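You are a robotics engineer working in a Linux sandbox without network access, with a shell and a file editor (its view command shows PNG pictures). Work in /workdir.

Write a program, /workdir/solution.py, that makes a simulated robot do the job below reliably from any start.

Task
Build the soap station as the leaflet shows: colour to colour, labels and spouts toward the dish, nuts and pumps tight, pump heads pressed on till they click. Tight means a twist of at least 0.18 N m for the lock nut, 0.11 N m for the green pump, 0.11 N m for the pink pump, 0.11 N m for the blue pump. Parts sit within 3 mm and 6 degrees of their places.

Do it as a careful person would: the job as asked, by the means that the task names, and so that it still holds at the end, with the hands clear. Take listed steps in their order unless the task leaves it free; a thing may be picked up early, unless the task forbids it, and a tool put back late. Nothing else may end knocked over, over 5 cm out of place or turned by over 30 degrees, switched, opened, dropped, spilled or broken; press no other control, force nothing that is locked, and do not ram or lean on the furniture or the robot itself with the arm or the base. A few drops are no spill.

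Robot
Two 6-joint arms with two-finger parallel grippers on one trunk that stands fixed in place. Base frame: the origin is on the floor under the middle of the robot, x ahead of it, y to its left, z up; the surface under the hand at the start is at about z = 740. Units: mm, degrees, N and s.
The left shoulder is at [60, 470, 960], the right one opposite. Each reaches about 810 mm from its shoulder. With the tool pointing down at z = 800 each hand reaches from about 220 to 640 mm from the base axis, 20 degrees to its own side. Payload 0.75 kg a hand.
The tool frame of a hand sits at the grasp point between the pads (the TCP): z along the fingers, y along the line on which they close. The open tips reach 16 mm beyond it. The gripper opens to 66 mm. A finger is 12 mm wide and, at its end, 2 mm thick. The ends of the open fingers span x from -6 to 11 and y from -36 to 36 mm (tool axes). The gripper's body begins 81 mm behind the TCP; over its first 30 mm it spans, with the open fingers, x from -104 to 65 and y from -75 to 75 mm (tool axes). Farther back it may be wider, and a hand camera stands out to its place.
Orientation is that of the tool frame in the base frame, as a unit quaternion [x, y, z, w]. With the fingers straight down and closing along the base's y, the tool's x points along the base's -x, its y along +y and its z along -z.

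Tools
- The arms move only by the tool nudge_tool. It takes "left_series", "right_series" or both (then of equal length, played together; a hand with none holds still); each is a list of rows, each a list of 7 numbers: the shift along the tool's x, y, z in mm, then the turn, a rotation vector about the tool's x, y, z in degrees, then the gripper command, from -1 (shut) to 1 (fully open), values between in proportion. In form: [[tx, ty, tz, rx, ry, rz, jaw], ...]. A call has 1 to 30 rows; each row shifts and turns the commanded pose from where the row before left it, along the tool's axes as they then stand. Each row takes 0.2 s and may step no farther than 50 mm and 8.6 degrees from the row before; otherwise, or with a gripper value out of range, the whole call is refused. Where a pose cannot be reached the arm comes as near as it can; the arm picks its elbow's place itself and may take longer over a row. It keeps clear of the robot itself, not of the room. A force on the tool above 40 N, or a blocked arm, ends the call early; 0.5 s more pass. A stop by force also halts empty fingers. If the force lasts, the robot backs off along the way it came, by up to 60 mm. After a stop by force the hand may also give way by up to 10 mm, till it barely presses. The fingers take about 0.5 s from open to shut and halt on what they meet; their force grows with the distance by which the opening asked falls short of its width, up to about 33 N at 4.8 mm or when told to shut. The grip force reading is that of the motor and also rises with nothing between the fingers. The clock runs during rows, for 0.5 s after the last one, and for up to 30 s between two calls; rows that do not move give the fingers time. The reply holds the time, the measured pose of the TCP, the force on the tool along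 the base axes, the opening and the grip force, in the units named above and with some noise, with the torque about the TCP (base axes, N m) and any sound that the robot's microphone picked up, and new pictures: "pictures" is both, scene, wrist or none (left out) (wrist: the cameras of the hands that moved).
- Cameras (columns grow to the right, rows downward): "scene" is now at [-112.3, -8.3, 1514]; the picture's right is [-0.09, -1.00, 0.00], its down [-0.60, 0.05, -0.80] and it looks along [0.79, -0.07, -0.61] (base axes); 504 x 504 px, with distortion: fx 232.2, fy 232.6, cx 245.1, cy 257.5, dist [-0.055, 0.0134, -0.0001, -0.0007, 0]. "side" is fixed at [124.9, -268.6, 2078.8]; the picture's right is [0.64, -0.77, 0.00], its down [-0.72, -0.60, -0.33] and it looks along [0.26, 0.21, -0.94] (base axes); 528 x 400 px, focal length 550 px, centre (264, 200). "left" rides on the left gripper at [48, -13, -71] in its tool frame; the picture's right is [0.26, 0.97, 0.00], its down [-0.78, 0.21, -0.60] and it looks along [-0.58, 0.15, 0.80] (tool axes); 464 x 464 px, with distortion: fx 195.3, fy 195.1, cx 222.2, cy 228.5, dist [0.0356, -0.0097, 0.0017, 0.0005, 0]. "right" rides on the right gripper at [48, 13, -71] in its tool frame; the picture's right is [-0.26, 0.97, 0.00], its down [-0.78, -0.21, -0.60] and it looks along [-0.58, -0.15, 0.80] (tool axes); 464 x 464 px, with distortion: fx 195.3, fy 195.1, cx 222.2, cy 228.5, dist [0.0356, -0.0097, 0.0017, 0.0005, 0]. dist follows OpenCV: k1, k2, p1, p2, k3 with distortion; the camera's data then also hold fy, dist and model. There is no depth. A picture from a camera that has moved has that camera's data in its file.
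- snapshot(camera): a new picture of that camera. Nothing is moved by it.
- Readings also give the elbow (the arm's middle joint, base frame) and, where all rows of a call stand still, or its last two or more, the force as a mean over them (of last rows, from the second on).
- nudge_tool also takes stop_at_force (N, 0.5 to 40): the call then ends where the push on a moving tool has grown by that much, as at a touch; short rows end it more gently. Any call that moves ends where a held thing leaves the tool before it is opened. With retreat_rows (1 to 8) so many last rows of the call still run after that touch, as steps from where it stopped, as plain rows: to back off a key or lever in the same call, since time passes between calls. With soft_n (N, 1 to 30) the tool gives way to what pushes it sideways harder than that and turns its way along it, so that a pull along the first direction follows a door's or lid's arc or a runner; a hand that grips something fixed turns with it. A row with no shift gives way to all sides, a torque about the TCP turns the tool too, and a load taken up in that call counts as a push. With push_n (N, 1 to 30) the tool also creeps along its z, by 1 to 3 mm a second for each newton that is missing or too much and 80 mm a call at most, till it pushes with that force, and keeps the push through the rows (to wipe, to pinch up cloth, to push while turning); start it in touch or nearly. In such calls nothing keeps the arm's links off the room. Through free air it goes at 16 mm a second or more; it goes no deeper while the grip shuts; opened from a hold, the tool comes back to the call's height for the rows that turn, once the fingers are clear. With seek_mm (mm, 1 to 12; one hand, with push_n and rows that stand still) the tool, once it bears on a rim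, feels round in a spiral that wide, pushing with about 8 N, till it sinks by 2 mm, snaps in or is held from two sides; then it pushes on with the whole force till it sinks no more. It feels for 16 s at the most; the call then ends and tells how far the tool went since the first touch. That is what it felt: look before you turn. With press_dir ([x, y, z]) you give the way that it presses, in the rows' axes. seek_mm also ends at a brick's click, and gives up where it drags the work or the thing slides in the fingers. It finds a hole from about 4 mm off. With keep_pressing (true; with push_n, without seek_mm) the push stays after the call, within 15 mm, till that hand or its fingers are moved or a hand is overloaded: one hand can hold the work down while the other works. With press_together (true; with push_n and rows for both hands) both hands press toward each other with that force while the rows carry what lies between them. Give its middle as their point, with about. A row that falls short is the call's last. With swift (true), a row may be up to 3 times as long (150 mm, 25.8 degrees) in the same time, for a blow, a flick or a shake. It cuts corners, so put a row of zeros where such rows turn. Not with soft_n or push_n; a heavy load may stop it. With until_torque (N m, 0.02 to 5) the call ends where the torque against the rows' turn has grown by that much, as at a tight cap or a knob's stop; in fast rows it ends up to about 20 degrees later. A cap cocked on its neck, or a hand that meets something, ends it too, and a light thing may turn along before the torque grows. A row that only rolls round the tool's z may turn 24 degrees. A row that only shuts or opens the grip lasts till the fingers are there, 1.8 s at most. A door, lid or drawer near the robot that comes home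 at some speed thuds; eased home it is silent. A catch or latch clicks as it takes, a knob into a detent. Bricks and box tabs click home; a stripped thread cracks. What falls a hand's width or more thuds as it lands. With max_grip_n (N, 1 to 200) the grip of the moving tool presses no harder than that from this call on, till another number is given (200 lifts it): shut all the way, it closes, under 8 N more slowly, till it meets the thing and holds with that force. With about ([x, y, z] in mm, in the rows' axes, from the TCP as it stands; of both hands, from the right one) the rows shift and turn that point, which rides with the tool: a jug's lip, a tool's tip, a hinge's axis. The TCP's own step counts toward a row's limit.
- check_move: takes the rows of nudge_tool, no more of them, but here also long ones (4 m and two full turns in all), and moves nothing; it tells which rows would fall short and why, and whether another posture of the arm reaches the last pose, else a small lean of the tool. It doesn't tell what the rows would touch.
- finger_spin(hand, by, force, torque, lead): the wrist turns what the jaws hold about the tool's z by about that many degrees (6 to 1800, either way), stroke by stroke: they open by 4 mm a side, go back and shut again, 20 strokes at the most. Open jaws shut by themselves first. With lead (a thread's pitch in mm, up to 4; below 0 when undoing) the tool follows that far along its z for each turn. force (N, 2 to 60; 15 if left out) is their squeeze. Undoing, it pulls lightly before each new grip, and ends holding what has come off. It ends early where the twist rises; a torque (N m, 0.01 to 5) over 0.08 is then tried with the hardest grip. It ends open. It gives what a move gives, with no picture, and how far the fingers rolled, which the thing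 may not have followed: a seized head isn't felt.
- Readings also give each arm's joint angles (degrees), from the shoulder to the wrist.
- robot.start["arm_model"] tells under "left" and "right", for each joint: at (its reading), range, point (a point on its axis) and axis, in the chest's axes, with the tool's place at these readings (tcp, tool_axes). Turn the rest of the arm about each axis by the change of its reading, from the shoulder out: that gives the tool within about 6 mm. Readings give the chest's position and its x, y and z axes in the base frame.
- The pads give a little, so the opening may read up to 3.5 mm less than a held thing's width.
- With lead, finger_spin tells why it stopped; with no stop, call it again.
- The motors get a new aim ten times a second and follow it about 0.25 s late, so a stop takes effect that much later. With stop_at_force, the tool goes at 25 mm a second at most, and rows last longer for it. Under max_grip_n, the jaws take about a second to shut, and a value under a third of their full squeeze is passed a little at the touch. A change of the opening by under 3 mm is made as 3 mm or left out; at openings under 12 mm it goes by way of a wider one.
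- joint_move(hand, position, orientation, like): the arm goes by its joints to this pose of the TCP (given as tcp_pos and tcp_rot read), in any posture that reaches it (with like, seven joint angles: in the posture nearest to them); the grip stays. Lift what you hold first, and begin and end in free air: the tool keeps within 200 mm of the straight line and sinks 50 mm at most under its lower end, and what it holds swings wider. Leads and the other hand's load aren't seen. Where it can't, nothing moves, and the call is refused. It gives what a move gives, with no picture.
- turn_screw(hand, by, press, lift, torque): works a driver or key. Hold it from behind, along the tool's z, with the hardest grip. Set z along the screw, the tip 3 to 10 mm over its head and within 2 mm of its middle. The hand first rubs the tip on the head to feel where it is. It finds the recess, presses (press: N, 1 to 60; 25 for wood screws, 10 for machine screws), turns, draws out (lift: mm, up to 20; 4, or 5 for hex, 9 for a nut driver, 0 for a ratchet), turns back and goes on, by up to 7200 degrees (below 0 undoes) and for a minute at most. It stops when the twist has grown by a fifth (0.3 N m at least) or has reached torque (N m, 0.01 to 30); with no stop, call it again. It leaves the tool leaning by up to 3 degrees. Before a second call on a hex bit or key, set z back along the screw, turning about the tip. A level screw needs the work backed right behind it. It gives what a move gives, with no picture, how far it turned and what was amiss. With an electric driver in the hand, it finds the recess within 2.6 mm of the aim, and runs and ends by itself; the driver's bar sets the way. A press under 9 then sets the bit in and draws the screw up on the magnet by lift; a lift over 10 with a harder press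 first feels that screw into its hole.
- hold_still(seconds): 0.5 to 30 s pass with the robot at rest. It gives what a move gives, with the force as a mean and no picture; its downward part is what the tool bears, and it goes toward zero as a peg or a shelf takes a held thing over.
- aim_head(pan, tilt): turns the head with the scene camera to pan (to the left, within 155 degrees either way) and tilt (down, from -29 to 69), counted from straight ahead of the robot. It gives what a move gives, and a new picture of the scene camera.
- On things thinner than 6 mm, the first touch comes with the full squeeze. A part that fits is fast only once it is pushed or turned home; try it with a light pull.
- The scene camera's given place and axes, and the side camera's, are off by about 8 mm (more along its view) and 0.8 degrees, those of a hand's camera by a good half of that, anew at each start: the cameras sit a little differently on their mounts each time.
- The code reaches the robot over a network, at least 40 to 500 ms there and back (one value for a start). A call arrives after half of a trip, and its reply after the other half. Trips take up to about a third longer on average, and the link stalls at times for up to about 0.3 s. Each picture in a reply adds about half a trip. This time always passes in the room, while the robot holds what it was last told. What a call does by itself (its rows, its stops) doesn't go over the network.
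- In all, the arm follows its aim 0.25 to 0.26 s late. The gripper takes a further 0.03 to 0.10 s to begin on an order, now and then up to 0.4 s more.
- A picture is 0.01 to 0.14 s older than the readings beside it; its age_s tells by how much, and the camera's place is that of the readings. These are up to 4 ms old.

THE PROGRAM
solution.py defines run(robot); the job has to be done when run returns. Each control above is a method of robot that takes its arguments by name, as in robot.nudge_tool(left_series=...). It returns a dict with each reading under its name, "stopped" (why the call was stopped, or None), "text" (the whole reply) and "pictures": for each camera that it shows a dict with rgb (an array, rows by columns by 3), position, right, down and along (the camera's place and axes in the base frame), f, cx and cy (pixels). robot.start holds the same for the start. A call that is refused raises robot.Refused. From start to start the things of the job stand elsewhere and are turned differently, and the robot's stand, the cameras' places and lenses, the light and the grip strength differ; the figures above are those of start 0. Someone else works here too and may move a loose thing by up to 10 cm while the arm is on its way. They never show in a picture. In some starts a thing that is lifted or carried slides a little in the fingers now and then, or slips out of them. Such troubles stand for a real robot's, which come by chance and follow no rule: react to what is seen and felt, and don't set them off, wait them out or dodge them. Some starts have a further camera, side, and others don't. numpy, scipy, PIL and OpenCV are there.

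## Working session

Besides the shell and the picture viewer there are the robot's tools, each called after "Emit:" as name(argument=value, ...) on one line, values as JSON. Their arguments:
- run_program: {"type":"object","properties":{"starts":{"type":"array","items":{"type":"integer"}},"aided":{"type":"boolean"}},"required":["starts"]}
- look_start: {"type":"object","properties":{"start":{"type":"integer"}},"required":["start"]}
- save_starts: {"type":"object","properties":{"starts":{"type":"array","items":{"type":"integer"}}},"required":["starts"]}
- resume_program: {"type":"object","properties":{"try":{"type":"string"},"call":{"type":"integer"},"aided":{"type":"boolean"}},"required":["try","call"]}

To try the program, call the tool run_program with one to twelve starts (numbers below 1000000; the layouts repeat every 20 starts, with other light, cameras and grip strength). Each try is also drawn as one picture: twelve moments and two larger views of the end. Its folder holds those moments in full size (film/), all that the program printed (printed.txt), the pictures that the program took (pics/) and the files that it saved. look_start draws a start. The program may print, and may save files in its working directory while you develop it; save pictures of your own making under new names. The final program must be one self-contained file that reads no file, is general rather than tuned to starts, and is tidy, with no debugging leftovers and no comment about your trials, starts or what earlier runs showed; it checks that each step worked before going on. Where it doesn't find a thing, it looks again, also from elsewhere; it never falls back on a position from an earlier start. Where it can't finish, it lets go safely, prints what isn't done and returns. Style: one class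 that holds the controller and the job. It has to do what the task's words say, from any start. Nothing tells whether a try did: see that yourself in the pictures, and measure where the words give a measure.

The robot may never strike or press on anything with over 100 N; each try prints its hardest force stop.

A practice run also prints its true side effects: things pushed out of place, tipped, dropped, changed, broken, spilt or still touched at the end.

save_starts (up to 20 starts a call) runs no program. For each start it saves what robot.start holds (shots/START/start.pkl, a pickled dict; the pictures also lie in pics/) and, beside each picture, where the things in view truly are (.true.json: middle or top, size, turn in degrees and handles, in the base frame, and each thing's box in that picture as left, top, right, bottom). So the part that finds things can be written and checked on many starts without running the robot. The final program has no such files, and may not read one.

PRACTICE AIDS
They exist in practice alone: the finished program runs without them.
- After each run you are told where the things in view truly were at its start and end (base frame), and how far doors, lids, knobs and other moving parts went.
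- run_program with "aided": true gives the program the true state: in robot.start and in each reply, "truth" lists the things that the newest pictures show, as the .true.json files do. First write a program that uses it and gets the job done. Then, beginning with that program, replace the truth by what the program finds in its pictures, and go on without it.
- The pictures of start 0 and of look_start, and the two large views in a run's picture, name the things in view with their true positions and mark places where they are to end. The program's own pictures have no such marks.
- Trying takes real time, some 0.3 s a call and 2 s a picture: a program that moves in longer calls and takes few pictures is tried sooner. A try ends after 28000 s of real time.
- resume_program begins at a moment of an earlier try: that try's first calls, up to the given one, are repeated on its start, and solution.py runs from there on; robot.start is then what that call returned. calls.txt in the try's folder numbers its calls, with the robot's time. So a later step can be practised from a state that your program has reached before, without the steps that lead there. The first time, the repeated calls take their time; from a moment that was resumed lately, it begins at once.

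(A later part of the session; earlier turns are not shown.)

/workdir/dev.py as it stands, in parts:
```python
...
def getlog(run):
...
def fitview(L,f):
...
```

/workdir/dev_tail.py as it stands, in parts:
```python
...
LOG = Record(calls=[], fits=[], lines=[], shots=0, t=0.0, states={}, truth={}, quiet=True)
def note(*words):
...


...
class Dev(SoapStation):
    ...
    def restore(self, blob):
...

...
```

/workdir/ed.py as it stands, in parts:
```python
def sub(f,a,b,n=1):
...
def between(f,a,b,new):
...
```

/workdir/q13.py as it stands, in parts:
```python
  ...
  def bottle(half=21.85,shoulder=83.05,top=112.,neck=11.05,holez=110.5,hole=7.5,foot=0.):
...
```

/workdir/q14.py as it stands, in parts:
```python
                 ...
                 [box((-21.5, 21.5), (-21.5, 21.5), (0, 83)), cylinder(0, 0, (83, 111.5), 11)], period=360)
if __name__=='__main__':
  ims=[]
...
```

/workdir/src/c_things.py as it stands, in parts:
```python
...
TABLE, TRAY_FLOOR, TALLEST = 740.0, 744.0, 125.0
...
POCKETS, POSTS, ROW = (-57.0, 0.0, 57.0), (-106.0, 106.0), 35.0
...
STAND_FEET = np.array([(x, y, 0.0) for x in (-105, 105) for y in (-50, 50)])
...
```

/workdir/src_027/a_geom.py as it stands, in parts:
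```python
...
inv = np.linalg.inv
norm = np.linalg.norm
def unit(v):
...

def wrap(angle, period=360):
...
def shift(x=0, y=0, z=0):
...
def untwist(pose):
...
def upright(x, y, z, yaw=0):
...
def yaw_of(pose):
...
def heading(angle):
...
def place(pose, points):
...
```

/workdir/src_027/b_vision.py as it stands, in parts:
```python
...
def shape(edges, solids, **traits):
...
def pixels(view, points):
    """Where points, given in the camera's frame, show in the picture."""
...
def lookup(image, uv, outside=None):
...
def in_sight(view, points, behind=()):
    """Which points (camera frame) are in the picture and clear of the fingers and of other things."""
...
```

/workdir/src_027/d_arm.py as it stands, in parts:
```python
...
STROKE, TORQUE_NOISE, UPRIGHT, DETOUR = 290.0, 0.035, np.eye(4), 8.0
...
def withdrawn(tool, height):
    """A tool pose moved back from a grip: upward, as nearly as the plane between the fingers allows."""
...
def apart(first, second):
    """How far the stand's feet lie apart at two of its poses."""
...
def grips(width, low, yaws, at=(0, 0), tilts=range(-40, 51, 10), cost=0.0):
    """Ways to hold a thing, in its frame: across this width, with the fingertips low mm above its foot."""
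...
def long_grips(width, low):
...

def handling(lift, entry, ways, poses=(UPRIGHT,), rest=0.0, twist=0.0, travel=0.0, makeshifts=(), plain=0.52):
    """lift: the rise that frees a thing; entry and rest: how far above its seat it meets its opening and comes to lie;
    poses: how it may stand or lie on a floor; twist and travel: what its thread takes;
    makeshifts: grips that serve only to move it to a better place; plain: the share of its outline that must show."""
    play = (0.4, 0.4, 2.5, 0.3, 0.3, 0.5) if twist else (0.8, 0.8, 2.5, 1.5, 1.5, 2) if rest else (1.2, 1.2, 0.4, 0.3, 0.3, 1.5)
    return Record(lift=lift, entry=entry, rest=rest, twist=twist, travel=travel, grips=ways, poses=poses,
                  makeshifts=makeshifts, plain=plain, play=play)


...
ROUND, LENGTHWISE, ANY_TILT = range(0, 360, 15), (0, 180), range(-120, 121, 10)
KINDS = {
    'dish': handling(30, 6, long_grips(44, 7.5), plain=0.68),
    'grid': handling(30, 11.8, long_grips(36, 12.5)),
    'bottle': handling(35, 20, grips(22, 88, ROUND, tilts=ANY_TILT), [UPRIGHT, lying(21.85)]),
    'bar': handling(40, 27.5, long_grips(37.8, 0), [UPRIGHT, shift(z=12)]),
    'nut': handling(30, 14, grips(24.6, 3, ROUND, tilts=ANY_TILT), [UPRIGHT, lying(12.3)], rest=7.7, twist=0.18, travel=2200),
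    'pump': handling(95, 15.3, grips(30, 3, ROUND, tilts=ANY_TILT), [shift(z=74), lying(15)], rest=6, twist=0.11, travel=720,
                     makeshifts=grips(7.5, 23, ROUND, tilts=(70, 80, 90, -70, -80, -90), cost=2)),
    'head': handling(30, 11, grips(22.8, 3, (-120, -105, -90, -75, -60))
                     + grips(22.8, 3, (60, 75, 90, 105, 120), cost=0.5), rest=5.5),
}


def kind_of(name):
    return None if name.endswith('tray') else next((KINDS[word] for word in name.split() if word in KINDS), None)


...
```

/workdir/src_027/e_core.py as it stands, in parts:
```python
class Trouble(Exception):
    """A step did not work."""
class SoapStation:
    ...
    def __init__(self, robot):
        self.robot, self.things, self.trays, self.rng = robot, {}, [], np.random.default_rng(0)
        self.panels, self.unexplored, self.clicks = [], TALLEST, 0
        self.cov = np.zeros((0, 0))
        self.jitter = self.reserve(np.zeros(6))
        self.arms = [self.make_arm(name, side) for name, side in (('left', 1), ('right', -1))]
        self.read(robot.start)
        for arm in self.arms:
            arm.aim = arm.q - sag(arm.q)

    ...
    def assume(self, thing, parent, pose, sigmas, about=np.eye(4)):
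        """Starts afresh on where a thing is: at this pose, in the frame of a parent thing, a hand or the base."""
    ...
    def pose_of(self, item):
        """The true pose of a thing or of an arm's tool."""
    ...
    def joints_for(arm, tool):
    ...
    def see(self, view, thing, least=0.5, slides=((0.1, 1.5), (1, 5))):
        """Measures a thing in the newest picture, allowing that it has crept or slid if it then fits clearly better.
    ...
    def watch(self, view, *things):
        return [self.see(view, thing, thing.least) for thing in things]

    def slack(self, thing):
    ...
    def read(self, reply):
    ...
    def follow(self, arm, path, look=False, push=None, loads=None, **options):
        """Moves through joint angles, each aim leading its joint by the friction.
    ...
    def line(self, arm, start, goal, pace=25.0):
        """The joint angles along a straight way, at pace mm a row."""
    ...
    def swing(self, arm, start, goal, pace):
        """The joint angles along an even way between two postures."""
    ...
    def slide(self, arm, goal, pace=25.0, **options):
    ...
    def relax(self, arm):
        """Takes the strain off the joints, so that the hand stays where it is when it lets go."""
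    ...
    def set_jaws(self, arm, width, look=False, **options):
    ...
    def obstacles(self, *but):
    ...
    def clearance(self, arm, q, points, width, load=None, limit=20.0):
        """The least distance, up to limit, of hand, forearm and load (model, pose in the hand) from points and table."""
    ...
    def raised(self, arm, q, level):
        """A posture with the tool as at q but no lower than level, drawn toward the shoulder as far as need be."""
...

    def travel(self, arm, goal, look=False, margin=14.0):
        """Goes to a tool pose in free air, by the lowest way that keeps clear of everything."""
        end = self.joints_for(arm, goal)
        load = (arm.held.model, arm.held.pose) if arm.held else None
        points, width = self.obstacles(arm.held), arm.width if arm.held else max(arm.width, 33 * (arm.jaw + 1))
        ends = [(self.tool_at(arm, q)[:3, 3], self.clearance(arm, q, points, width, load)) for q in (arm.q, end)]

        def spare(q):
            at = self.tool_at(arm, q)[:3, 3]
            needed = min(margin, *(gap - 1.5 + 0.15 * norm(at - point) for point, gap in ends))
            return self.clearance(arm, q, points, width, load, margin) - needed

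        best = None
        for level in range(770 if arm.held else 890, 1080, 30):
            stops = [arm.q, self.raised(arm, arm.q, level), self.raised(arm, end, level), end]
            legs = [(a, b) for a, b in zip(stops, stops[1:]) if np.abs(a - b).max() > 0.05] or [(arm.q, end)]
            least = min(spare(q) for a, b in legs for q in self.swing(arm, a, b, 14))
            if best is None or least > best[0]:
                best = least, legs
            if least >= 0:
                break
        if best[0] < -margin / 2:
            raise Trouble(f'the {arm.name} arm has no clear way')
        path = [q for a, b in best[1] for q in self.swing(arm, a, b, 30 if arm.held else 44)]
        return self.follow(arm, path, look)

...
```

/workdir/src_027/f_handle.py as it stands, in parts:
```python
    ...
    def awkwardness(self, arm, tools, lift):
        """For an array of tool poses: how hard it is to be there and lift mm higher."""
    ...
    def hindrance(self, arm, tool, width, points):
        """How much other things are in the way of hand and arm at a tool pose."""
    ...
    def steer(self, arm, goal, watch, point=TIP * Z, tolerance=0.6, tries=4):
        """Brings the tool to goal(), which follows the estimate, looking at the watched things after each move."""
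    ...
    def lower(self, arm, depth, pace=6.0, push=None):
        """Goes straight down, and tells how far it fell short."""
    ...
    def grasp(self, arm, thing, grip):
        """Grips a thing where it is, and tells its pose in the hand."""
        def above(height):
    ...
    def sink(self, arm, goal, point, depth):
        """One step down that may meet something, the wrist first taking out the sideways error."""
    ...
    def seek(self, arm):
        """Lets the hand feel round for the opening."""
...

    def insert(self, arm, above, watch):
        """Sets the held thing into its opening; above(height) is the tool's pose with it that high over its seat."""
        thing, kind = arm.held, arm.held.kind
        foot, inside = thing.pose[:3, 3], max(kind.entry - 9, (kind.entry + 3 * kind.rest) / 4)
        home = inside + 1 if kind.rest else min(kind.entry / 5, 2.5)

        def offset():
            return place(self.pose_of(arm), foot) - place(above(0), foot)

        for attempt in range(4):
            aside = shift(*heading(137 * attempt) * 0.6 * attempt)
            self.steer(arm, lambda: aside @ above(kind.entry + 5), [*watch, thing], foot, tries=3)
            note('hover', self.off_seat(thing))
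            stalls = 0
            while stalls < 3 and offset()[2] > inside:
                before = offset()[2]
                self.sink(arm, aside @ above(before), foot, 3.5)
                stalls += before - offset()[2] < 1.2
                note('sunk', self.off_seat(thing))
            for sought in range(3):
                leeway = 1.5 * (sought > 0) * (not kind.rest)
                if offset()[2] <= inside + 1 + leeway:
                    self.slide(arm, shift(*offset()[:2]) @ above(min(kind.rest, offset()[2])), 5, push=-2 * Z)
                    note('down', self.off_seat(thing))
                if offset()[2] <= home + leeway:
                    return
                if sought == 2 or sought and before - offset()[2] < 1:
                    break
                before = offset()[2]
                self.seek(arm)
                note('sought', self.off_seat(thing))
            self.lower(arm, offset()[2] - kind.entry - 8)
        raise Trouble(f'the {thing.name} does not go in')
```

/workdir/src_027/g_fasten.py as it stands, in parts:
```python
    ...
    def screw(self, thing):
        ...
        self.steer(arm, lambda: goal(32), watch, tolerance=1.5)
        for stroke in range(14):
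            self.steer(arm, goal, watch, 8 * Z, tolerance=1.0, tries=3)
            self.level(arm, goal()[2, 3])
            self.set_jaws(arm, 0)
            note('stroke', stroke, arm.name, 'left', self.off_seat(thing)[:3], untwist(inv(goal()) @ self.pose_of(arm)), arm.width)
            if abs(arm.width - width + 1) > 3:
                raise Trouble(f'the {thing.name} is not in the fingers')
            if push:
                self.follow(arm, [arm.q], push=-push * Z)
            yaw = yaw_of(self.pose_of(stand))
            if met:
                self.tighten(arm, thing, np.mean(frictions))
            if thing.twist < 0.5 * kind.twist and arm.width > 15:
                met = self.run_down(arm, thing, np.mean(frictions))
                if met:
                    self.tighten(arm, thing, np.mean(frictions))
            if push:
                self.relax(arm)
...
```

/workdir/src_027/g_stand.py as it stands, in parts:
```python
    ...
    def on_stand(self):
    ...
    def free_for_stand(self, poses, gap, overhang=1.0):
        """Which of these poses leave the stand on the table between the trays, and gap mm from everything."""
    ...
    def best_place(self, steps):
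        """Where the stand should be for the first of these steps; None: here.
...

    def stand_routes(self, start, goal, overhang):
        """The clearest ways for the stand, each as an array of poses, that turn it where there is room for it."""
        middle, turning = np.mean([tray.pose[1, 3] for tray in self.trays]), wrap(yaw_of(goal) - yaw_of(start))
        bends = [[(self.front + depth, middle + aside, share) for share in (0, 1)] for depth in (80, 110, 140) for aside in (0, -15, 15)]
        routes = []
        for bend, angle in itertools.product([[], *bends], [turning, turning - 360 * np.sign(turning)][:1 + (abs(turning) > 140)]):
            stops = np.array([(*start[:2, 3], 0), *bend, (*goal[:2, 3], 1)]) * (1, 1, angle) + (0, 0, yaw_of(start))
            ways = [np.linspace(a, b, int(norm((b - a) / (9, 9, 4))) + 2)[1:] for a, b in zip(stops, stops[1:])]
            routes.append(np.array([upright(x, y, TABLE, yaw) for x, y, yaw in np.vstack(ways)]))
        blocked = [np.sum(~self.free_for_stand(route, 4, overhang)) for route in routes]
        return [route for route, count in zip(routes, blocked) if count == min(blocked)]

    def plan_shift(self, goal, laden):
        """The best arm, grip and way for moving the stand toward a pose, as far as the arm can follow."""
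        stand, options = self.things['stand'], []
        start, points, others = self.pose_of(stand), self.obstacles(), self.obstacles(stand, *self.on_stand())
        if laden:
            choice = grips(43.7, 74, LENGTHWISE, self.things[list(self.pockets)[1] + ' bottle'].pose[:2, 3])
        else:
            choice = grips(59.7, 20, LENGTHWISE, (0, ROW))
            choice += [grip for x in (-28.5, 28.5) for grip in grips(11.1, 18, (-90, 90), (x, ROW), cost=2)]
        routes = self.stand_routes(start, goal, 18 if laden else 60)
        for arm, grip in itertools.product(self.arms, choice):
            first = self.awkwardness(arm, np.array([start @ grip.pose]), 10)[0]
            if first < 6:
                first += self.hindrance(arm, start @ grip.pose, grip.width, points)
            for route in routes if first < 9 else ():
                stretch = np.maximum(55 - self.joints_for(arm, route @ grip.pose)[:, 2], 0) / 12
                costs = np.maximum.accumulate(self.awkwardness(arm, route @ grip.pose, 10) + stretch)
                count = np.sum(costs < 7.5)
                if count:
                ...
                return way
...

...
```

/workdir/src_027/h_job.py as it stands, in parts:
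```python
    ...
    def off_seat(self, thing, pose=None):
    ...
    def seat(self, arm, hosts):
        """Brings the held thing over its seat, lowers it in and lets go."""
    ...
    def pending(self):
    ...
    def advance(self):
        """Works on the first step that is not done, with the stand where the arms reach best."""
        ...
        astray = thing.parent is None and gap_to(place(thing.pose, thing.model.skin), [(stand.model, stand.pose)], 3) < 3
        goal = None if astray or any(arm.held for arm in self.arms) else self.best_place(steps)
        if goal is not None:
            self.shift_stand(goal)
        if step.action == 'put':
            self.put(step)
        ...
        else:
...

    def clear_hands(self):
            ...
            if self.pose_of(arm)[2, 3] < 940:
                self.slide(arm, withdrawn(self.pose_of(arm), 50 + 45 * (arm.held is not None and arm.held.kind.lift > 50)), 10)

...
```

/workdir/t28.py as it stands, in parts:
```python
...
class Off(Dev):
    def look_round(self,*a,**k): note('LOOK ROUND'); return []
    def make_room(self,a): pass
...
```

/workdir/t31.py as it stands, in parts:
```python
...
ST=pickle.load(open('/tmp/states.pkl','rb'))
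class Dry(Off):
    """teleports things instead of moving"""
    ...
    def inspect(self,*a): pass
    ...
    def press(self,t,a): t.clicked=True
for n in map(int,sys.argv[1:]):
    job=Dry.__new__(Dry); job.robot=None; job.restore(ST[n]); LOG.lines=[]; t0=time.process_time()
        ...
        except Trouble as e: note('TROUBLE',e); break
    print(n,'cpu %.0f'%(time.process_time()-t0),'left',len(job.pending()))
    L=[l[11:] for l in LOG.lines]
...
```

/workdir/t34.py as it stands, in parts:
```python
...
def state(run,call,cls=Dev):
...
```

```bash
cd /workdir && cat > e1.py <<'EOF'
from ed import *
# ---- stand
between('g_stand.py','    def stand_routes(self','\0' if False else '    def plan_shift','''    def stand_routes(self, start, goal):
        """The clearest ways for the stand, each as an array of poses, that turn it where there is room for it."""
        middle, turning = np.mean([tray.pose[1, 3] for tray in self.trays]), wrap(yaw_of(goal) - yaw_of(start))
        bends = [[(self.front + depth, middle + aside, share) for share in (0, 1)] for depth in (85, 112, 140) for aside in (0, -15, 15)]
        routes = []
        for bend, angle in itertools.product([[], *bends], [turning, turning - 360 * np.sign(turning)][:1 + (abs(turning) > 140)]):
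            stops = np.array([(*start[:2, 3], 0), *bend, (*goal[:2, 3], 1)]) * (1, 1, angle) + (0, 0, yaw_of(start))
            ways = [np.linspace(a, b, int(norm((b - a) / (6, 6, 3))) + 2)[1:] for a, b in zip(stops, stops[1:])]
            routes.append(np.array([upright(x, y, TABLE, yaw) for x, y, yaw in np.vstack(ways)]))
        blocked = [np.sum(~self.free_for_stand(route, 4, 25)) for route in routes]
        return [route for route, count in zip(routes, blocked) if count == min(blocked)]

''')
s=open('src/g_stand.py').read()
s=s[:s.index('    def plan_shift')]+'''    def plan_shift(self, goal):
        """The best arm, grip and way for dragging the stand toward a pose, as far as the arm can follow well bent."""
        stand, options = self.things['stand'], []
        start, points, others = self.pose_of(stand), self.obstacles(), self.obstacles(stand, *self.on_stand())
        bottles = [thing for thing in self.on_stand() if thing.kind is KINDS['bottle']]
        choice = STAND_GRIPS + [grip for bottle in bottles for grip in grips(43.7, 74, LENGTHWISE, bottle.pose[:2, 3], cost=1.5)]
        routes = self.stand_routes(start, goal)

        def strains(arm, tools):
            return self.awkwardness(arm, tools, 10) + (np.maximum(70 - self.joints_for(arm, tools)[:, 2], 0) / 10) ** 2

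        for arm, grip in itertools.product(self.arms, choice):
            first = strains(arm, np.array([start @ grip.pose]))[0]
            if first < 9:
                first += self.hindrance(arm, start @ grip.pose, grip.width, points)
            for route in routes if first < 10 else ():
                costs = np.maximum.accumulate(strains(arm, route @ grip.pose))
                count = np.sum(costs < 9)
                if count:
                    cost = grip.cost + max(first, costs[count - 1]) + 0.03 * count + 0.3 * (len(route) - count) + 4 * (count < len(route))
                    options.append(Record(cost=cost, arm=arm, grip=grip, route=route[:count]))
        for way in sorted(options, key=lambda way: way.cost):
            postures = self.joints_for(way.arm, way.route[::-5] @ way.grip.pose)
            if all(self.clearance(way.arm, q, others, way.grip.width + 8, limit=4) >= 4 for q in postures):
                return way
        raise Trouble('the stand cannot be moved')

    def haul(self, arm, hold, poses, friction):
        """Slides the gripped stand through these poses, pulling against its friction (N); tells how far it then lags."""
        def feet():
            return place(self.pose_of(arm) @ inv(hold), STAND_FEET)

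        loads, track = [], [feet(), *(place(pose, STAND_FEET) for pose in poses)]
        for pose, before, after in zip(poses, track, track[1:]):
            ways = unit((after - before) * (1, 1, 0))
            forces = (friction * ways - 1.5 * Z) / 4
            loads.append((forces.sum(0), np.cross(after - (pose @ hold)[:3, 3], friction / 4 * ways).sum(0)))
        self.follow(arm, self.joints_for(arm, poses @ hold), loads=loads, may_stop=True)
        note('hauled', round(friction, 1), untwist(inv(poses[-1]) @ self.pose_of(arm) @ inv(hold)), arm.q[2].round(), arm.width, self.reply[arm.name + '_force'])
        return ((track[-1] - feet()) * ways).sum(1).mean()

    def shift_stand(self, goal):
        """Drags the stand toward a pose, as far as one grip allows."""
        stand, way = self.things['stand'], self.plan_shift(goal)
        arm, friction = way.arm, 3.5
        note('drag', arm.name, way.grip.tilt, way.grip.width, way.grip.pose[:2, 3], len(way.route), untwist(self.pose_of(stand)), untwist(way.route[-1]), untwist(goal))
        self.make_room(arm)
        hold = inv(self.grasp(arm, stand, way.grip))
        for poses in np.array_split(way.route, len(way.route) // 8 + 1) + [way.route[-1:]] * 3:
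            if apart(self.pose_of(arm) @ inv(hold), way.route[-1]) < 5:
                break
            friction = np.clip(friction + 0.1 * self.haul(arm, hold, poses, friction), 1, 8)
            if self.reply['stopped'] or arm.width < way.grip.width - 5:
                break
        end = self.pose_of(arm) @ inv(hold)
        self.assume(stand, None, upright(*end[:2, 3], TABLE, yaw_of(end)), (4, 4, 0.3, 0.1, 0.1, 3))
        self.relax(arm)
        self.set_jaws(arm, arm.width + 12 * (arm.width > 5))
        self.see(self.rise(arm, 70, look=True), stand)
        self.inspect(stand)
        note('dragged', untwist(self.pose_of(stand)))
'''
open('src/g_stand.py','w').write(s)
sub('d_arm.py','''def kind_of(name):''','''STAND_GRIPS = [grip for x in (-112, -85, -57, -28, 0, 28, 57, 85, 112) for grip in grips(59.7, 20, LENGTHWISE, (x, ROW), cost=abs(x) / 110)]
STAND_GRIPS += [grip for x in (-100, 100) for grip in grips(40, 20, (-90, 90), (x, ROW), cost=1.5)]


def kind_of(name):''')
sub('d_arm.py','''grips(22.8, 3, (60, 75, 90, 105, 120), cost=0.5), rest=5.5),
}


STAND''','''grips(22.8, 3, (60, 75, 90, 105, 120), cost=0.5), rest=5.5, seeks=2),
}
STAND''')
sub('h_job.py','''        goal = None if astray or any(arm.held for arm in self.arms) else self.best_place(steps)
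        if goal is not None:
            self.shift_stand(goal)
''','''        for _ in range(0 if astray or any(arm.held for arm in self.arms) else 6):
            goal = self.best_place(steps)
            if goal is None:
                break
            self.shift_stand(goal)
''')
# ---- rise
sub('e_core.py','''    def travel(self, arm, goal''','''    def rise(self, arm, height, pace=12.0, **options):
        """Draws the hand up, straight as far as its reach allows."""
        goal = withdrawn(self.pose_of(arm), height)
        path = list(itertools.takewhile(lambda q: q[2] > 14, self.line(arm, self.pose_of(arm), goal, pace)))
        last = path[-1] if path else arm.q
        return self.follow(arm, path + self.swing(arm, last, self.raised(arm, last, goal[2, 3]), pace), **options)

    def travel(self, arm, goal''')
sub('h_job.py','''self.slide(arm, withdrawn(self.pose_of(arm), 50 + 45 * (arm.held is not None and arm.held.kind.lift > 50)), 10)''','''self.rise(arm, 50 + 45 * (arm.held is not None and arm.held.kind.lift > 50))''')
# ---- watch
sub('e_core.py','''        return [self.see(view, thing, thing.least) for thing in things]
''','''        """Measures these things in a picture; the stand must not be lost from two pictures running."""
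        fits = [self.see(view, thing, thing.least) for thing in things]
        if things[0] is self.things['stand']:
            self.misses = (self.misses + 1) * fits[0].lost
            if self.misses > 1:
                raise Trouble('the stand is not where it was')
        return fits
''')
sub('e_core.py','self.panels, self.unexplored, self.clicks = [], TALLEST, 0','self.panels, self.unexplored, self.clicks, self.misses = [], TALLEST, 0, 0')
# ---- screw
sub('g_fasten.py','''            if push:
                self.follow(arm, [arm.q], push=-push * Z)
''','''            load = max(push, 2 * (thing.turned < 200))
            if load:
                self.lower(arm, 1, 3, load)
''')
sub('g_fasten.py','''            if push:
                self.relax(arm)''','''            if load:
                self.relax(arm)''')
# ---- insert
s=open('src/f_handle.py').read()
s=s[:s.index('    def insert')]+'''    def insert(self, arm, above, watch):
        """Sets the held thing into its opening; above(height) is the tool's pose with it that high over its seat.

        Where it catches, it is drawn back a little and tried again somewhat to the side.
        """
        thing, kind = arm.held, arm.held.kind
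        foot, hover, inside = thing.pose[:3, 3], kind.entry + 5, max(kind.entry - 9, (kind.entry + 3 * kind.rest) / 4)

        def offset():
            return place(self.pose_of(arm), foot) - place(above(0), foot)

        for attempt in range(4 if kind.seeks else 8):
            aside, stalls = shift(*heading(137 * attempt) * 0.8 * np.sqrt(attempt % 5)), 0
            self.steer(arm, lambda: aside @ above(hover), [*watch, thing], foot, tries=3)
            note('hover', self.off_seat(thing))
            while stalls < 3 and offset()[2] > inside:
                before = offset()[2]
                self.sink(arm, aside @ above(before), foot, 3.5)
                stalls += before - offset()[2] < 1.2
                note('sunk', self.off_seat(thing))
            for sought in range(kind.seeks + 1):
                before, leeway = offset()[2], 1.5 * (sought > 0) * (not kind.rest)
                if sought:
                    self.seek(arm)
                    note('sought', self.off_seat(thing))
                if offset()[2] <= max(inside + 1, kind.home) + leeway:
                    self.slide(arm, shift(*offset()[:2]) @ above(min(kind.rest, offset()[2])), 5, push=-2 * Z)
                    note('down', self.off_seat(thing))
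                if offset()[2] <= kind.home + leeway:
                    return
                if sought and before - offset()[2] < 1:
                    break
            level = offset()[2]
            hover, inside = min(level if attempt % 3 < 2 else np.inf, kind.entry) + 5, min(inside, max(level - 4, kind.home))
            self.slide(arm, above(hover + 3), 6)
        raise Trouble(f'the {thing.name} does not go in')
'''
open('src/f_handle.py','w').write(s)
between('d_arm.py','def handling(','    play =','''def handling(lift, entry, home, ways, poses=(UPRIGHT,), rest=0.0, twist=0.0, travel=0.0, makeshifts=(), plain=0.52, seeks=0):
    """lift: the rise that frees a thing; entry, home and rest: how far above its seat it meets its opening, is surely
    in it and comes to lie; poses: how it may stand or lie on a floor; twist and travel: what its thread takes;
    makeshifts: grips that serve only to move it to a better place; plain: the share of its outline that must show;
    seeks: how often the hand may feel round with it."""
''')
sub('d_arm.py','''    return Record(lift=lift, entry=entry, rest=rest, twist=twist, travel=travel, grips=ways, poses=poses,
                  makeshifts=makeshifts, plain=plain, play=play)''','''    return Record(lift=lift, entry=entry, home=home, rest=rest, twist=twist, travel=travel, grips=ways, poses=poses,
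                  makeshifts=makeshifts, plain=plain, seeks=seeks, play=play)''')
sub('d_arm.py','handling(30, 6, long_grips(44, 7.5), plain=0.68)','handling(30, 6, 1.2, long_grips(44, 7.5), plain=0.68, seeks=2)')
sub('d_arm.py','handling(30, 11.8, long','handling(30, 11.8, 2.4, long')
sub('d_arm.py','handling(35, 20, grips','handling(35, 20, 2.5, grips')
sub('d_arm.py','handling(40, 27.5, long','handling(40, 27.5, 2.5, long')
sub('d_arm.py','handling(30, 14, grips','handling(30, 14, 11.2, grips')
sub('d_arm.py','handling(95, 15.3, grips','handling(95, 15.3, 11, grips')
sub('d_arm.py','handling(30, 11, grips','handling(30, 11, 7.9, grips')
EOF
python e1.py && cat > t35.py <<'EOF'
from dev import *
import sys
src=open('t31.py').read()
class Off(Dev):
    def look_round(self,*a,**k): note('LOOK ROUND'); return []
    def make_room(self,a): pass
exec(src[src.index('class Dry'):src.index('for n in map')])
def shift_stand(self,goal):
    st=self.things['stand']; w=self.plan_shift(goal); q=self.joints_for(w.arm,np.array([st.pose,*w.route])@w.grip.pose); st.pose=w.route[-1]
    note('drag',self.pending()[0].name,untwist(goal)[[0,1,5]].round(),'->',untwist(st.pose)[[0,1,5]].round(),'%s t%d w%d x%d n%d b%d..%d cost %.1f'%(w.arm.name[0],w.grip.tilt,w.grip.width,w.grip.pose[0,3],len(w.route),q[0,2],q[:,2].min(),w.cost))
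Dry.shift_stand=shift_stand
def first(run):
    L=getlog(run); job=Dry.__new__(Dry); job.robot=None; job.restore(L.states[min(L.states)]); job.misses=0; return job
if __name__=='__main__':
  for run in sys.argv[1:]:
    job=first(run); LOG.lines=[]; t0=time.process_time(); p=untwist(job.things['stand'].pose)[[0,1,5]].round()
    for k in range(30):
        if not job.pending(): break
        job.pending()[0].tries+=1
        try: job.advance()
        except Trouble as e: note('TROUBLE',e); break
    print(run,p,'cpu %.0f'%(time.process_time()-t0),'left',len(job.pending()))
    L=[l[11:] for l in LOG.lines]
    for i,l in enumerate(L):
        if l.startswith(('   tool','lift')): continue
        if l.startswith('plan') and float(l.split()[-3])<6: continue
        print('  ',l[:120], L[i+1] if l.startswith(('plan','relay')) else '')
EOF
(python t35.py 027_start163 027_start168 026_start140 027_start166 > /tmp/o1 2>&1 &  python t35.py 027_start171 026_start157 026_start153 027_start170 027_start179 > /tmp/o2 2>&1; wait; cat /tmp/o1 /tmp/o2)
```

```text
027_start163 [581.  72.  -1.] cpu 43 left 0
   drag dish [550. -26.   0.] -> [550. -26.   0.] l t40 w40 x-100 n18 b74..65 cost 3.6 
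   drag green bottle [495.  28.  90.] -> [539.  36.  26.] l t40 w40 x-100 n20 b65..65 cost 18.0 
   drag green bottle [495.  28.  90.] -> [495.  28.  90.] r t30 w59 x-117 n31 b61..56 cost 4.4 
   relay green bottle 2.780535371634793 left 20 [ 646.12  264.57  744.     -0.     -0.   -135.14]    tool q [ 52.  18.  57. -47.] [47. -2. 55. 15.] [43. -2. 61. 15.]
   drag nut 2 [495.  82.  90.] -> [495.  82.  90.] l t20 w43 x60 n10 b64..64 cost 2.9 
   screw green pump [-49.  65.  31.   3.  78.   1.] 6.0 
   relay green head 4.7518900665423045 left 0 [616.27 390.05 744.     0.     0.    53.69]    tool q [ 81.   3.  49. 120.] [44.  3. 68. 59.] [43.  3. 71. 59.]
027_start168 [597. 109. 124.] cpu 38 left 0
   drag dish [489.  81. -90.] -> [ 533.  120. -156.] l t20 w59 x115 n38 b79..45 cost 22.3 
   drag dish [489.  81. -90.] -> [ 533.   90. -141.] r t40 w59 x118 n11 b59..59 cost 16.2 
   drag dish [489.  81. -90.] -> [491.  81. -93.] r t40 w59 x91 n18 b64..42 cost 14.2 
   drag green bottle [489. 126.  90.] -> [533. 105.  -6.] l t30 w40 x-100 n38 b79..44 cost 26.3 
   drag green bottle [489. 126.  90.] -> [489. 126.  90.] l t30 w40 x-100 n43 b85..44 cost 9.7 
   plan bar 8.802102054328847 right -40    tool q [ 92. -80.  21. -65.] [ 30.  38.  54. 128.] [ 26.  35.  59. 133.]
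   relay nut 2 12.127348543602347 right 40 [ 472.36 -121.91  744.      0.      0.     87.83]    tool q [36.  3. 28.  7.] [  57.   48.   68. -109.] [  58.   48.   70. -107.]
   plan nut 2 9.22920071336822 left 50    tool q [ 41.  31.  13. -36.] [  95.   61.   57. -121.] [  94.   59.   59. -116.]
   screw nut 1 [-49.  65.  31.  -2.  76.   2.] 6.0 
026_start140 [525.   3. 177.] cpu 43 left 0
   drag dish [448.  35.  90.] -> [492.  14. 144.] l t40 w59 x118 n17 b56..56 cost 17.8 
   drag dish [448.  35.  90.] -> [448.  35.  90.] r t30 w40 x-100 n28 b57..57 cost 4.9 
   relay green head 2.097037052123815 left 0 [580.62 355.2  744.     0.     0.    37.06]    tool q [ 85.  -1.  48. 114.] [57. -1. 62. 74.] [56. -1. 66. 74.]
027_start166 [475. 125.  87.] cpu 49 left 0
   drag dish [450.  62.   0.] -> [450.  62.   0.] l t10 w59 x26 n45 b63..56 cost 3.7 
   drag green bottle [412. 125.  90.] -> [412. 125.  90.] l t10 w59 x-1 n49 b64..64 cost 3.2 
   relay nut 2 2.741437730966204 right 20 [ 390.28 -110.53  744.      0.      0.    -46.59]    tool q [39.  2. 51. -9.] [ 85. -28.  39.  74.] [ 84. -25.  43.  71.]
027_start171 [574.  82. -89.] cpu 368 left 15
   drag dish [553.  14.   0.] -> [542.  83. -15.] l t30 w40 x-100 n31 b58..42 cost 19.7 
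   drag dish [553.  14.   0.] -> [553.  14.   0.] l t30 w40 x-100 n13 b76..67 cost 3.1 
   drag green bottle [498.  77.  90.] -> [542.  83.  78.] l t30 w40 x-100 n39 b67..44 cost 17.0 
   drag green bottle [498.  77.  90.] -> [498.  77.  90.] l t30 w40 x100 n9 b84..84 cost 3.6 
   stuck nut 2 
   drag nut 2 [498. 122.  90.] -> [498. 122.  90.] l t10 w43 x58 n8 b66..66 cost 2.6 
   drag nut 2 [498.  77.  90.] -> [498.  77.  90.] l t10 w43 x58 n8 b75..66 cost 2.5 
   drag nut 2 [498. 122.  90.] -> [498. 122.  90.] l t10 w43 x58 n8 b66..66 cost 2.6 
   drag nut 2 [498.  77.  90.] -> [498.  77.  90.] l t10 w43 x58 n8 b75..66 cost 2.5 
   drag nut 2 [498. 122.  90.] -> [498. 122.  90.] l t10 w43 x58 n8 b66..66 cost 2.6 
   drag nut 2 [498.  77.  90.] -> [498.  77.  90.] l t10 w43 x58 n8 b75..66 cost 2.5 
   relay nut 2 30.826998205281576 right 30 [ 576.65 -181.92  744.      0.      0.     34.17]    tool q [48.  3. 34. -4.] [ 66.  33.  36. -64.] [ 66.  31.  39. -61.]
   stuck nut 2 
   drag nut 2 [498. 122.  90.] -> [498. 122.  90.] l t10 w43 x58 n8 b66..66 cost 2.6 
   drag nut 2 [498.  77.  90.] -> [498.  77.  90.] l t10 w43 x58 n8 b75..66 cost 2.5 
   drag nut 2 [498. 122.  90.] -> [498. 122.  90.] l t10 w43 x58 n8 b66..66 cost 2.6 
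   drag nut 2 [498.  77.  90.] -> [498.  77.  90.] l t10 w43 x58 n8 b75..66 cost 2.5 
   drag nut 2 [498. 122.  90.] -> [498. 122.  90.] l t10 w43 x58 n8 b66..66 cost 2.6 
   drag nut 2 [498.  77.  90.] -> [498.  77.  90.] l t10 w43 x58 n8 b75..66 cost 2.5 
   relay nut 2 30.07674794875581 right 10 [ 528.69 -185.2   744.      0.      0.     32.97]    tool q [47.  0. 56. -3.] [65. -0. 48.  0.] [64. -0. 52.  0.]
   stuck nut 2 
   drag nut 2 [498. 122.  90.] -> [498. 122.  90.] l t10 w43 x58 n8 b66..66 cost 2.6 
   drag nut 2 [498.  77.  90.] -> [498.  77.  90.] l t10 w43 x58 n8 b75..66 cost 2.5 
   drag nut 2 [498. 122.  90.] -> [498. 122.  90.] l t10 w43 x58 n8 b66..66 cost 2.6 
   drag nut 2 [498.  77.  90.] -> [498.  77.  90.] l t10 w43 x58 n8 b75..66 cost 2.5 
   drag nut 2 [498. 122.  90.] -> [498. 122.  90.] l t10 w43 x58 n8 b66..66 cost 2.6 
   drag nut 2 [498.  77.  90.] -> [498.  77.  90.] l t10 w43 x58 n8 b75..66 cost 2.5 
   relay nut 2 30.008864973658284 right 0 [ 552.5  -214.44  744.      0.      0.     27.93]    tool q [50. -1. 65.  1.] [47. -1. 66.  2.] [47. -1. 70.  2.]
   stuck nut 2 
   drag nut 2 [498. 122.  90.] -> [498. 122.  90.] l t10 w43 x58 n8 b66..66 cost 2.6 
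   drag nut 2 [498.  77.  90.] -> [498.  77.  90.] l t10 w43 x58 n8 b75..66 cost 2.5 
   drag nut 2 [498. 122.  90.] -> [498. 122.  90.] l t10 w43 x58 n8 b66..66 cost 2.6 
   drag nut 2 [498.  77.  90.] -> [498.  77.  90.] l t10 w43 x58 n8 b75..66 cost 2.5 
   drag nut 2 [498. 122.  90.] -> [498. 122.  90.] l t10 w43 x58 n8 b66..66 cost 2.6 
   drag nut 2 [498.  77.  90.] -> [498.  77.  90.] l t10 w43 x58 n8 b75..66 cost 2.5 
   relay nut 2 30.04298123407638 right 0 [ 550.96 -223.8   744.      0.      0.     40.04]    tool q [47. -1. 66.  2.] [ 50.  -1.  65. -11.] [ 49.  -1.  69. -11.]
   stuck nut 2 
   drag nut 2 [498. 122.  90.] -> [498. 122.  90.] l t10 w43 x58 n8 b66..66 cost 2.6 
   drag nut 2 [498.  77.  90.] -> [498.  77.  90.] l t10 w43 x58 n8 b75..66 cost 2.5 
   drag nut 2 [498. 122.  90.] -> [498. 122.  90.] l t10 w43 x58 n8 b66..66 cost 2.6 
   drag nut 2 [498.  77.  90.] -> [498.  77.  90.] l t10 w43 x58 n8 b75..66 cost 2.5 
   drag nut 2 [498. 122.  90.] -> [498. 122.  90.] l t10 w43 x58 n8 b66..66 cost 2.6 
   drag nut 2 [498.  77.  90.] -> [498.  77.  90.] l t10 w43 x58 n8 b75..66 cost 2.5 
   relay nut 2 30.014747246418075 right 0 [ 554.71 -217.69  744.      0.      0.     44.06]    tool q [50. -1. 65.  4.] [47. -1. 67.  0.] [47. -1. 70.  0.]
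   stuck nut 2 
   drag nut 2 [498. 122.  90.] -> [498. 122.  90.] l t10 w43 x58 n8 b66..66 cost 2.6 
   drag nut 2 [498.  77.  90.] -> [498.  77.  90.] l t10 w43 x58 n8 b75..66 cost 2.5 
   drag nut 2 [498. 122.  90.] -> [498. 122.  90.] l t10 w43 x58 n8 b66..66 cost 2.6 
   drag nut 2 [498.  77.  90.] -> [498.  77.  90.] l t10 w43 x58 n8 b75..66 cost 2.5 
   drag nut 2 [498. 122.  90.] -> [498. 122.  90.] l t10 w43 x58 n8 b66..66 cost 2.6 
   drag nut 2 [498.  77.  90.] -> [498.  77.  90.] l t10 w43 x58 n8 b75..66 cost 2.5 
   relay nut 2 30.007609222551686 right 0 [ 539.61 -212.46  744.      0.      0.     43.78]    tool q [47. -1. 67.  0.] [52. -1. 64.  2.] [52. -1. 68.  2.]
   stuck nut 2 
   drag nut 2 [498. 122.  90.] -> [498. 122.  90.] l t10 w43 x58 n8 b66..66 cost 2.6 
   drag nut 2 [498.  77.  90.] -> [498.  77.  90.] l t10 w43 x58 n8 b75..66 cost 2.5 
   drag nut 2 [498. 122.  90.] -> [498. 122.  90.] l t10 w43 x58 n8 b66..66 cost 2.6 
   drag nut 2 [498.  77.  90.] -> [498.  77.  90.] l t10 w43 x58 n8 b75..66 cost 2.5 
   drag nut 2 [498. 122.  90.] -> [498. 122.  90.] l t10 w43 x58 n8 b66..66 cost 2.6 
   drag nut 2 [498.  77.  90.] -> [498.  77.  90.] l t10 w43 x58 n8 b75..66 cost 2.5 
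   relay nut 2 30.04617578609552 right 0 [ 549.96 -233.27  744.      0.      0.     28.96]    tool q [ 52.  -1.  64. -13.] [52. -1. 64. -1.] [52. -1. 68. -1.]
   stuck nut 2 
   drag nut 2 [498. 122.  90.] -> [498. 122.  90.] l t10 w43 x58 n8 b66..66 cost 2.6 
   drag nut 2 [498.  77.  90.] -> [498.  77.  90.] l t10 w43 x58 n8 b75..66 cost 2.5 
   drag nut 2 [498. 122.  90.] -> [498. 122.  90.] l t10 w43 x58 n8 b66..66 cost 2.6 
   drag nut 2 [498.  77.  90.] -> [498.  77.  90.] l t10 w43 x58 n8 b75..66 cost 2.5 
   drag nut 2 [498. 122.  90.] -> [498. 122.  90.] l t10 w43 x58 n8 b66..66 cost 2.6 
   drag nut 2 [498.  77.  90.] -> [498.  77.  90.] l t10 w43 x58 n8 b75..66 cost 2.5 
   relay nut 2 30.020760313032653 right 0 [ 490.32 -192.13  744.      0.      0.     40.78]    tool q [52. -1. 64. -1.] [65. -1. 58. -5.] [64. -1. 62. -5.]
   stuck nut 2 
   drag nut 2 [498. 122.  90.] -> [498. 122.  90.] l t10 w43 x58 n8 b66..66 cost 2.6 
   drag nut 2 [498.  77.  90.] -> [498.  77.  90.] l t10 w43 x58 n8 b75..66 cost 2.5 
   drag nut 2 [498. 122.  90.] -> [498. 122.  90.] l t10 w43 x58 n8 b66..66 cost 2.6 
   drag nut 2 [498.  77.  90.] -> [498.  77.  90.] l t10 w43 x58 n8 b75..66 cost 2.5 
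   drag nut 2 [498. 122.  90.] -> [498. 122.  90.] l t10 w43 x58 n8 b66..66 cost 2.6 
   drag nut 2 [498.  77.  90.] -> [498.  77.  90.] l t10 w43 x58 n8 b75..66 cost 2.5 
   relay nut 2 30.03511775016789 right 0 [ 545.44 -203.49  744.      0.      0.     45.17]    tool q [65. -1. 58. 10.] [48. -1. 66.  1.] [47. -1. 70.  1.]
   stuck nut 2 
   drag nut 2 [498. 122.  90.] -> [498. 122.  90.] l t10 w43 x58 n8 b66..66 cost 2.6 
   drag nut 2 [498.  77.  90.] -> [498.  77.  90.] l t10 w43 x58 n8 b75..66 cost 2.5 
   drag nut 2 [498. 122.  90.] -> [498. 122.  90.] l t10 w43 x58 n8 b66..66 cost 2.6 
   drag nut 2 [498.  77.  90.] -> [498.  77.  90.] l t10 w43 x58 n8 b75..66 cost 2.5 
   drag nut 2 [498. 122.  90.] -> [498. 122.  90.] l t10 w43 x58 n8 b66..66 cost 2.6 
   drag nut 2 [498.  77.  90.] -> [498.  77.  90.] l t10 w43 x58 n8 b75..66 cost 2.5 
   relay nut 2 30.05059871912836 right 0 [ 519.5  -159.47  744.      0.      0.     35.27]    tool q [ 48.  -1.  66. -14.] [47. -1. 67.  1.] [47. -1. 70.  1.]
   stuck nut 2 
   drag nut 2 [498. 122.  90.] -> [498. 122.  90.] l t10 w43 x58 n8 b66..66 cost 2.6 
   drag nut 2 [498.  77.  90.] -> [498.  77.  90.] l t10 w43 x58 n8 b75..66 cost 2.5 
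   drag nut 2 [498. 122.  90.] -> [498. 122.  90.] l t10 w43 x58 n8 b66..66 cost 2.6 
   drag nut 2 [498.  77.  90.] -> [498.  77.  90.] l t10 w43 x58 n8 b75..66 cost 2.5 
   drag nut 2 [498. 122.  90.] -> [498. 122.  90.] l t10 w43 x58 n8 b66..66 cost 2.6 
   drag nut 2 [498.  77.  90.] -> [498.  77.  90.] l t10 w43 x58 n8 b75..66 cost 2.5 
   relay nut 2 30.049758600501164 right 0 [ 494.42 -191.85  744.      0.      0.     21.2 ]    tool q [ 47.  -1.  67. -14.] [63. -1. 59. -1.] [63. -1. 63. -1.]
   stuck nut 2 
026_start157 [563.  53.  73.] cpu 25 left 0
   drag dish [518. -36.   0.] -> [490.  35.   6.] r t30 w59 x-117 n36 b61..46 cost 16.6 
   drag green bottle [446.  81.  90.] -> [446.  81.  90.] r t30 w59 x-117 n41 b46..46 cost 9.3 
   plan nut 2 6.559396228837113 right 50    tool q [ 61. -60.  54. 111.] [31.  2. 29.  3.] [29.  3. 34.  3.]
026_start153 [457. -48. 104.] cpu 26 left 0
   drag dish [365. -15. -90.] -> [365. -15. -90.] r t10 w59 x-26 n74 b46..43 cost 9.8 
027_start170 [353. 149. -98.] cpu 23 left 0
027_start179 [ 445.   39. -172.] cpu 42 left 0
   drag dish [350.  54.  90.] -> [350.  54.  90.] l t20 w59 x115 n37 b56..56 cost 6.2 
   relay green pump 6.424949664160147 left 80 [495.17 308.17 759.   -24.67  87.52  24.67]    tool q [63. -9. 86. 53.] [ 86. -44.  44.  -2.] [ 84. -36.  55. -15.]
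```

```bash
cd /workdir && cat > q15.py <<'EOF'
from t34 import *
for run in sys.argv[1:]:
    L=getlog(run); job=state(run,min(L.states)); seen=set(); xs=np.arange(-220,-120,1.); tx=[t.pose[0,3] for t in job.trays]; tot=np.zeros(len(xs)); n=tot.copy()
    ys=np.arange(-250,250,5.)+np.mean([t.pose[1,3] for t in job.trays])
    for f in L.fits:
        if f['call'] in seen or f['call']>min(L.states) or f['call']<7: continue
        seen.add(f['call']); v=fitview(L,f); cam=inv(f['cam'])
        P=np.array([[(x+tx[0],y,740) for y in ys] for x in xs]); C=place(cam,P.reshape(-1,3)); ok=in_sight(v,C,[]).reshape(P.shape[:2]).all(0)
        if ok.sum()<5: continue
        col=lookup(v.rgb,pixels(v,C).reshape(*P.shape[:2],2))[:,ok]; g=norm(np.gradient(col,axis=0).mean(1),axis=1); tot+=g*ok.sum(); n+=ok.sum()
    g=tot/n; k=[i for i in np.argsort(-g) if 0<i<len(g)-1 and g[i]>=g[i-1] and g[i]>=g[i+1]][:3]
    print(run,np.round(tx),[(xs[i],round(g[i],1)) for i in k],'front',round(job.front-tx[0]))
EOF
python q15.py 027_start163 027_start168 027_start171 026_start157 027_start170 027_start166 027_start179 026_start140 2>&1 | sed 's/np.float64//g'
```

```text
027_start163 [576. 579.] [((-175.0), (7.9)), ((-178.0), (7.1)), ((-125.0), (5.5))] front -149
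027_start168 [571. 574.] [((-134.0), (7.9)), ((-131.0), (7.5)), ((-175.0), (6.3))] front -150
027_start171 [580. 581.] [((-176.0), (10.8)), ((-134.0), (4.1)), ((-139.0), (3.2))] front -149
026_start157 [527. 528.] [((-175.0), (9.0)), ((-131.0), (3.1)), ((-138.0), (2.4))] front -149
027_start170 [374. 378.] [((-172.0), (11.0)), ((-209.0), (9.4)), ((-167.0), (3.3))] front -150
027_start166 [476. 477.] [((-176.0), (5.6)), ((-133.0), (3.3)), ((-137.0), (3.1))] front -149
027_start179 [427. 427.] [((-176.0), (9.9)), ((-131.0), (2.7)), ((-125.0), (2.5))] front -162
026_start140 [529. 536.] [((-177.0), (9.9)), ((-134.0), (5.0)), ((-127.0), (3.9))] front -149
```

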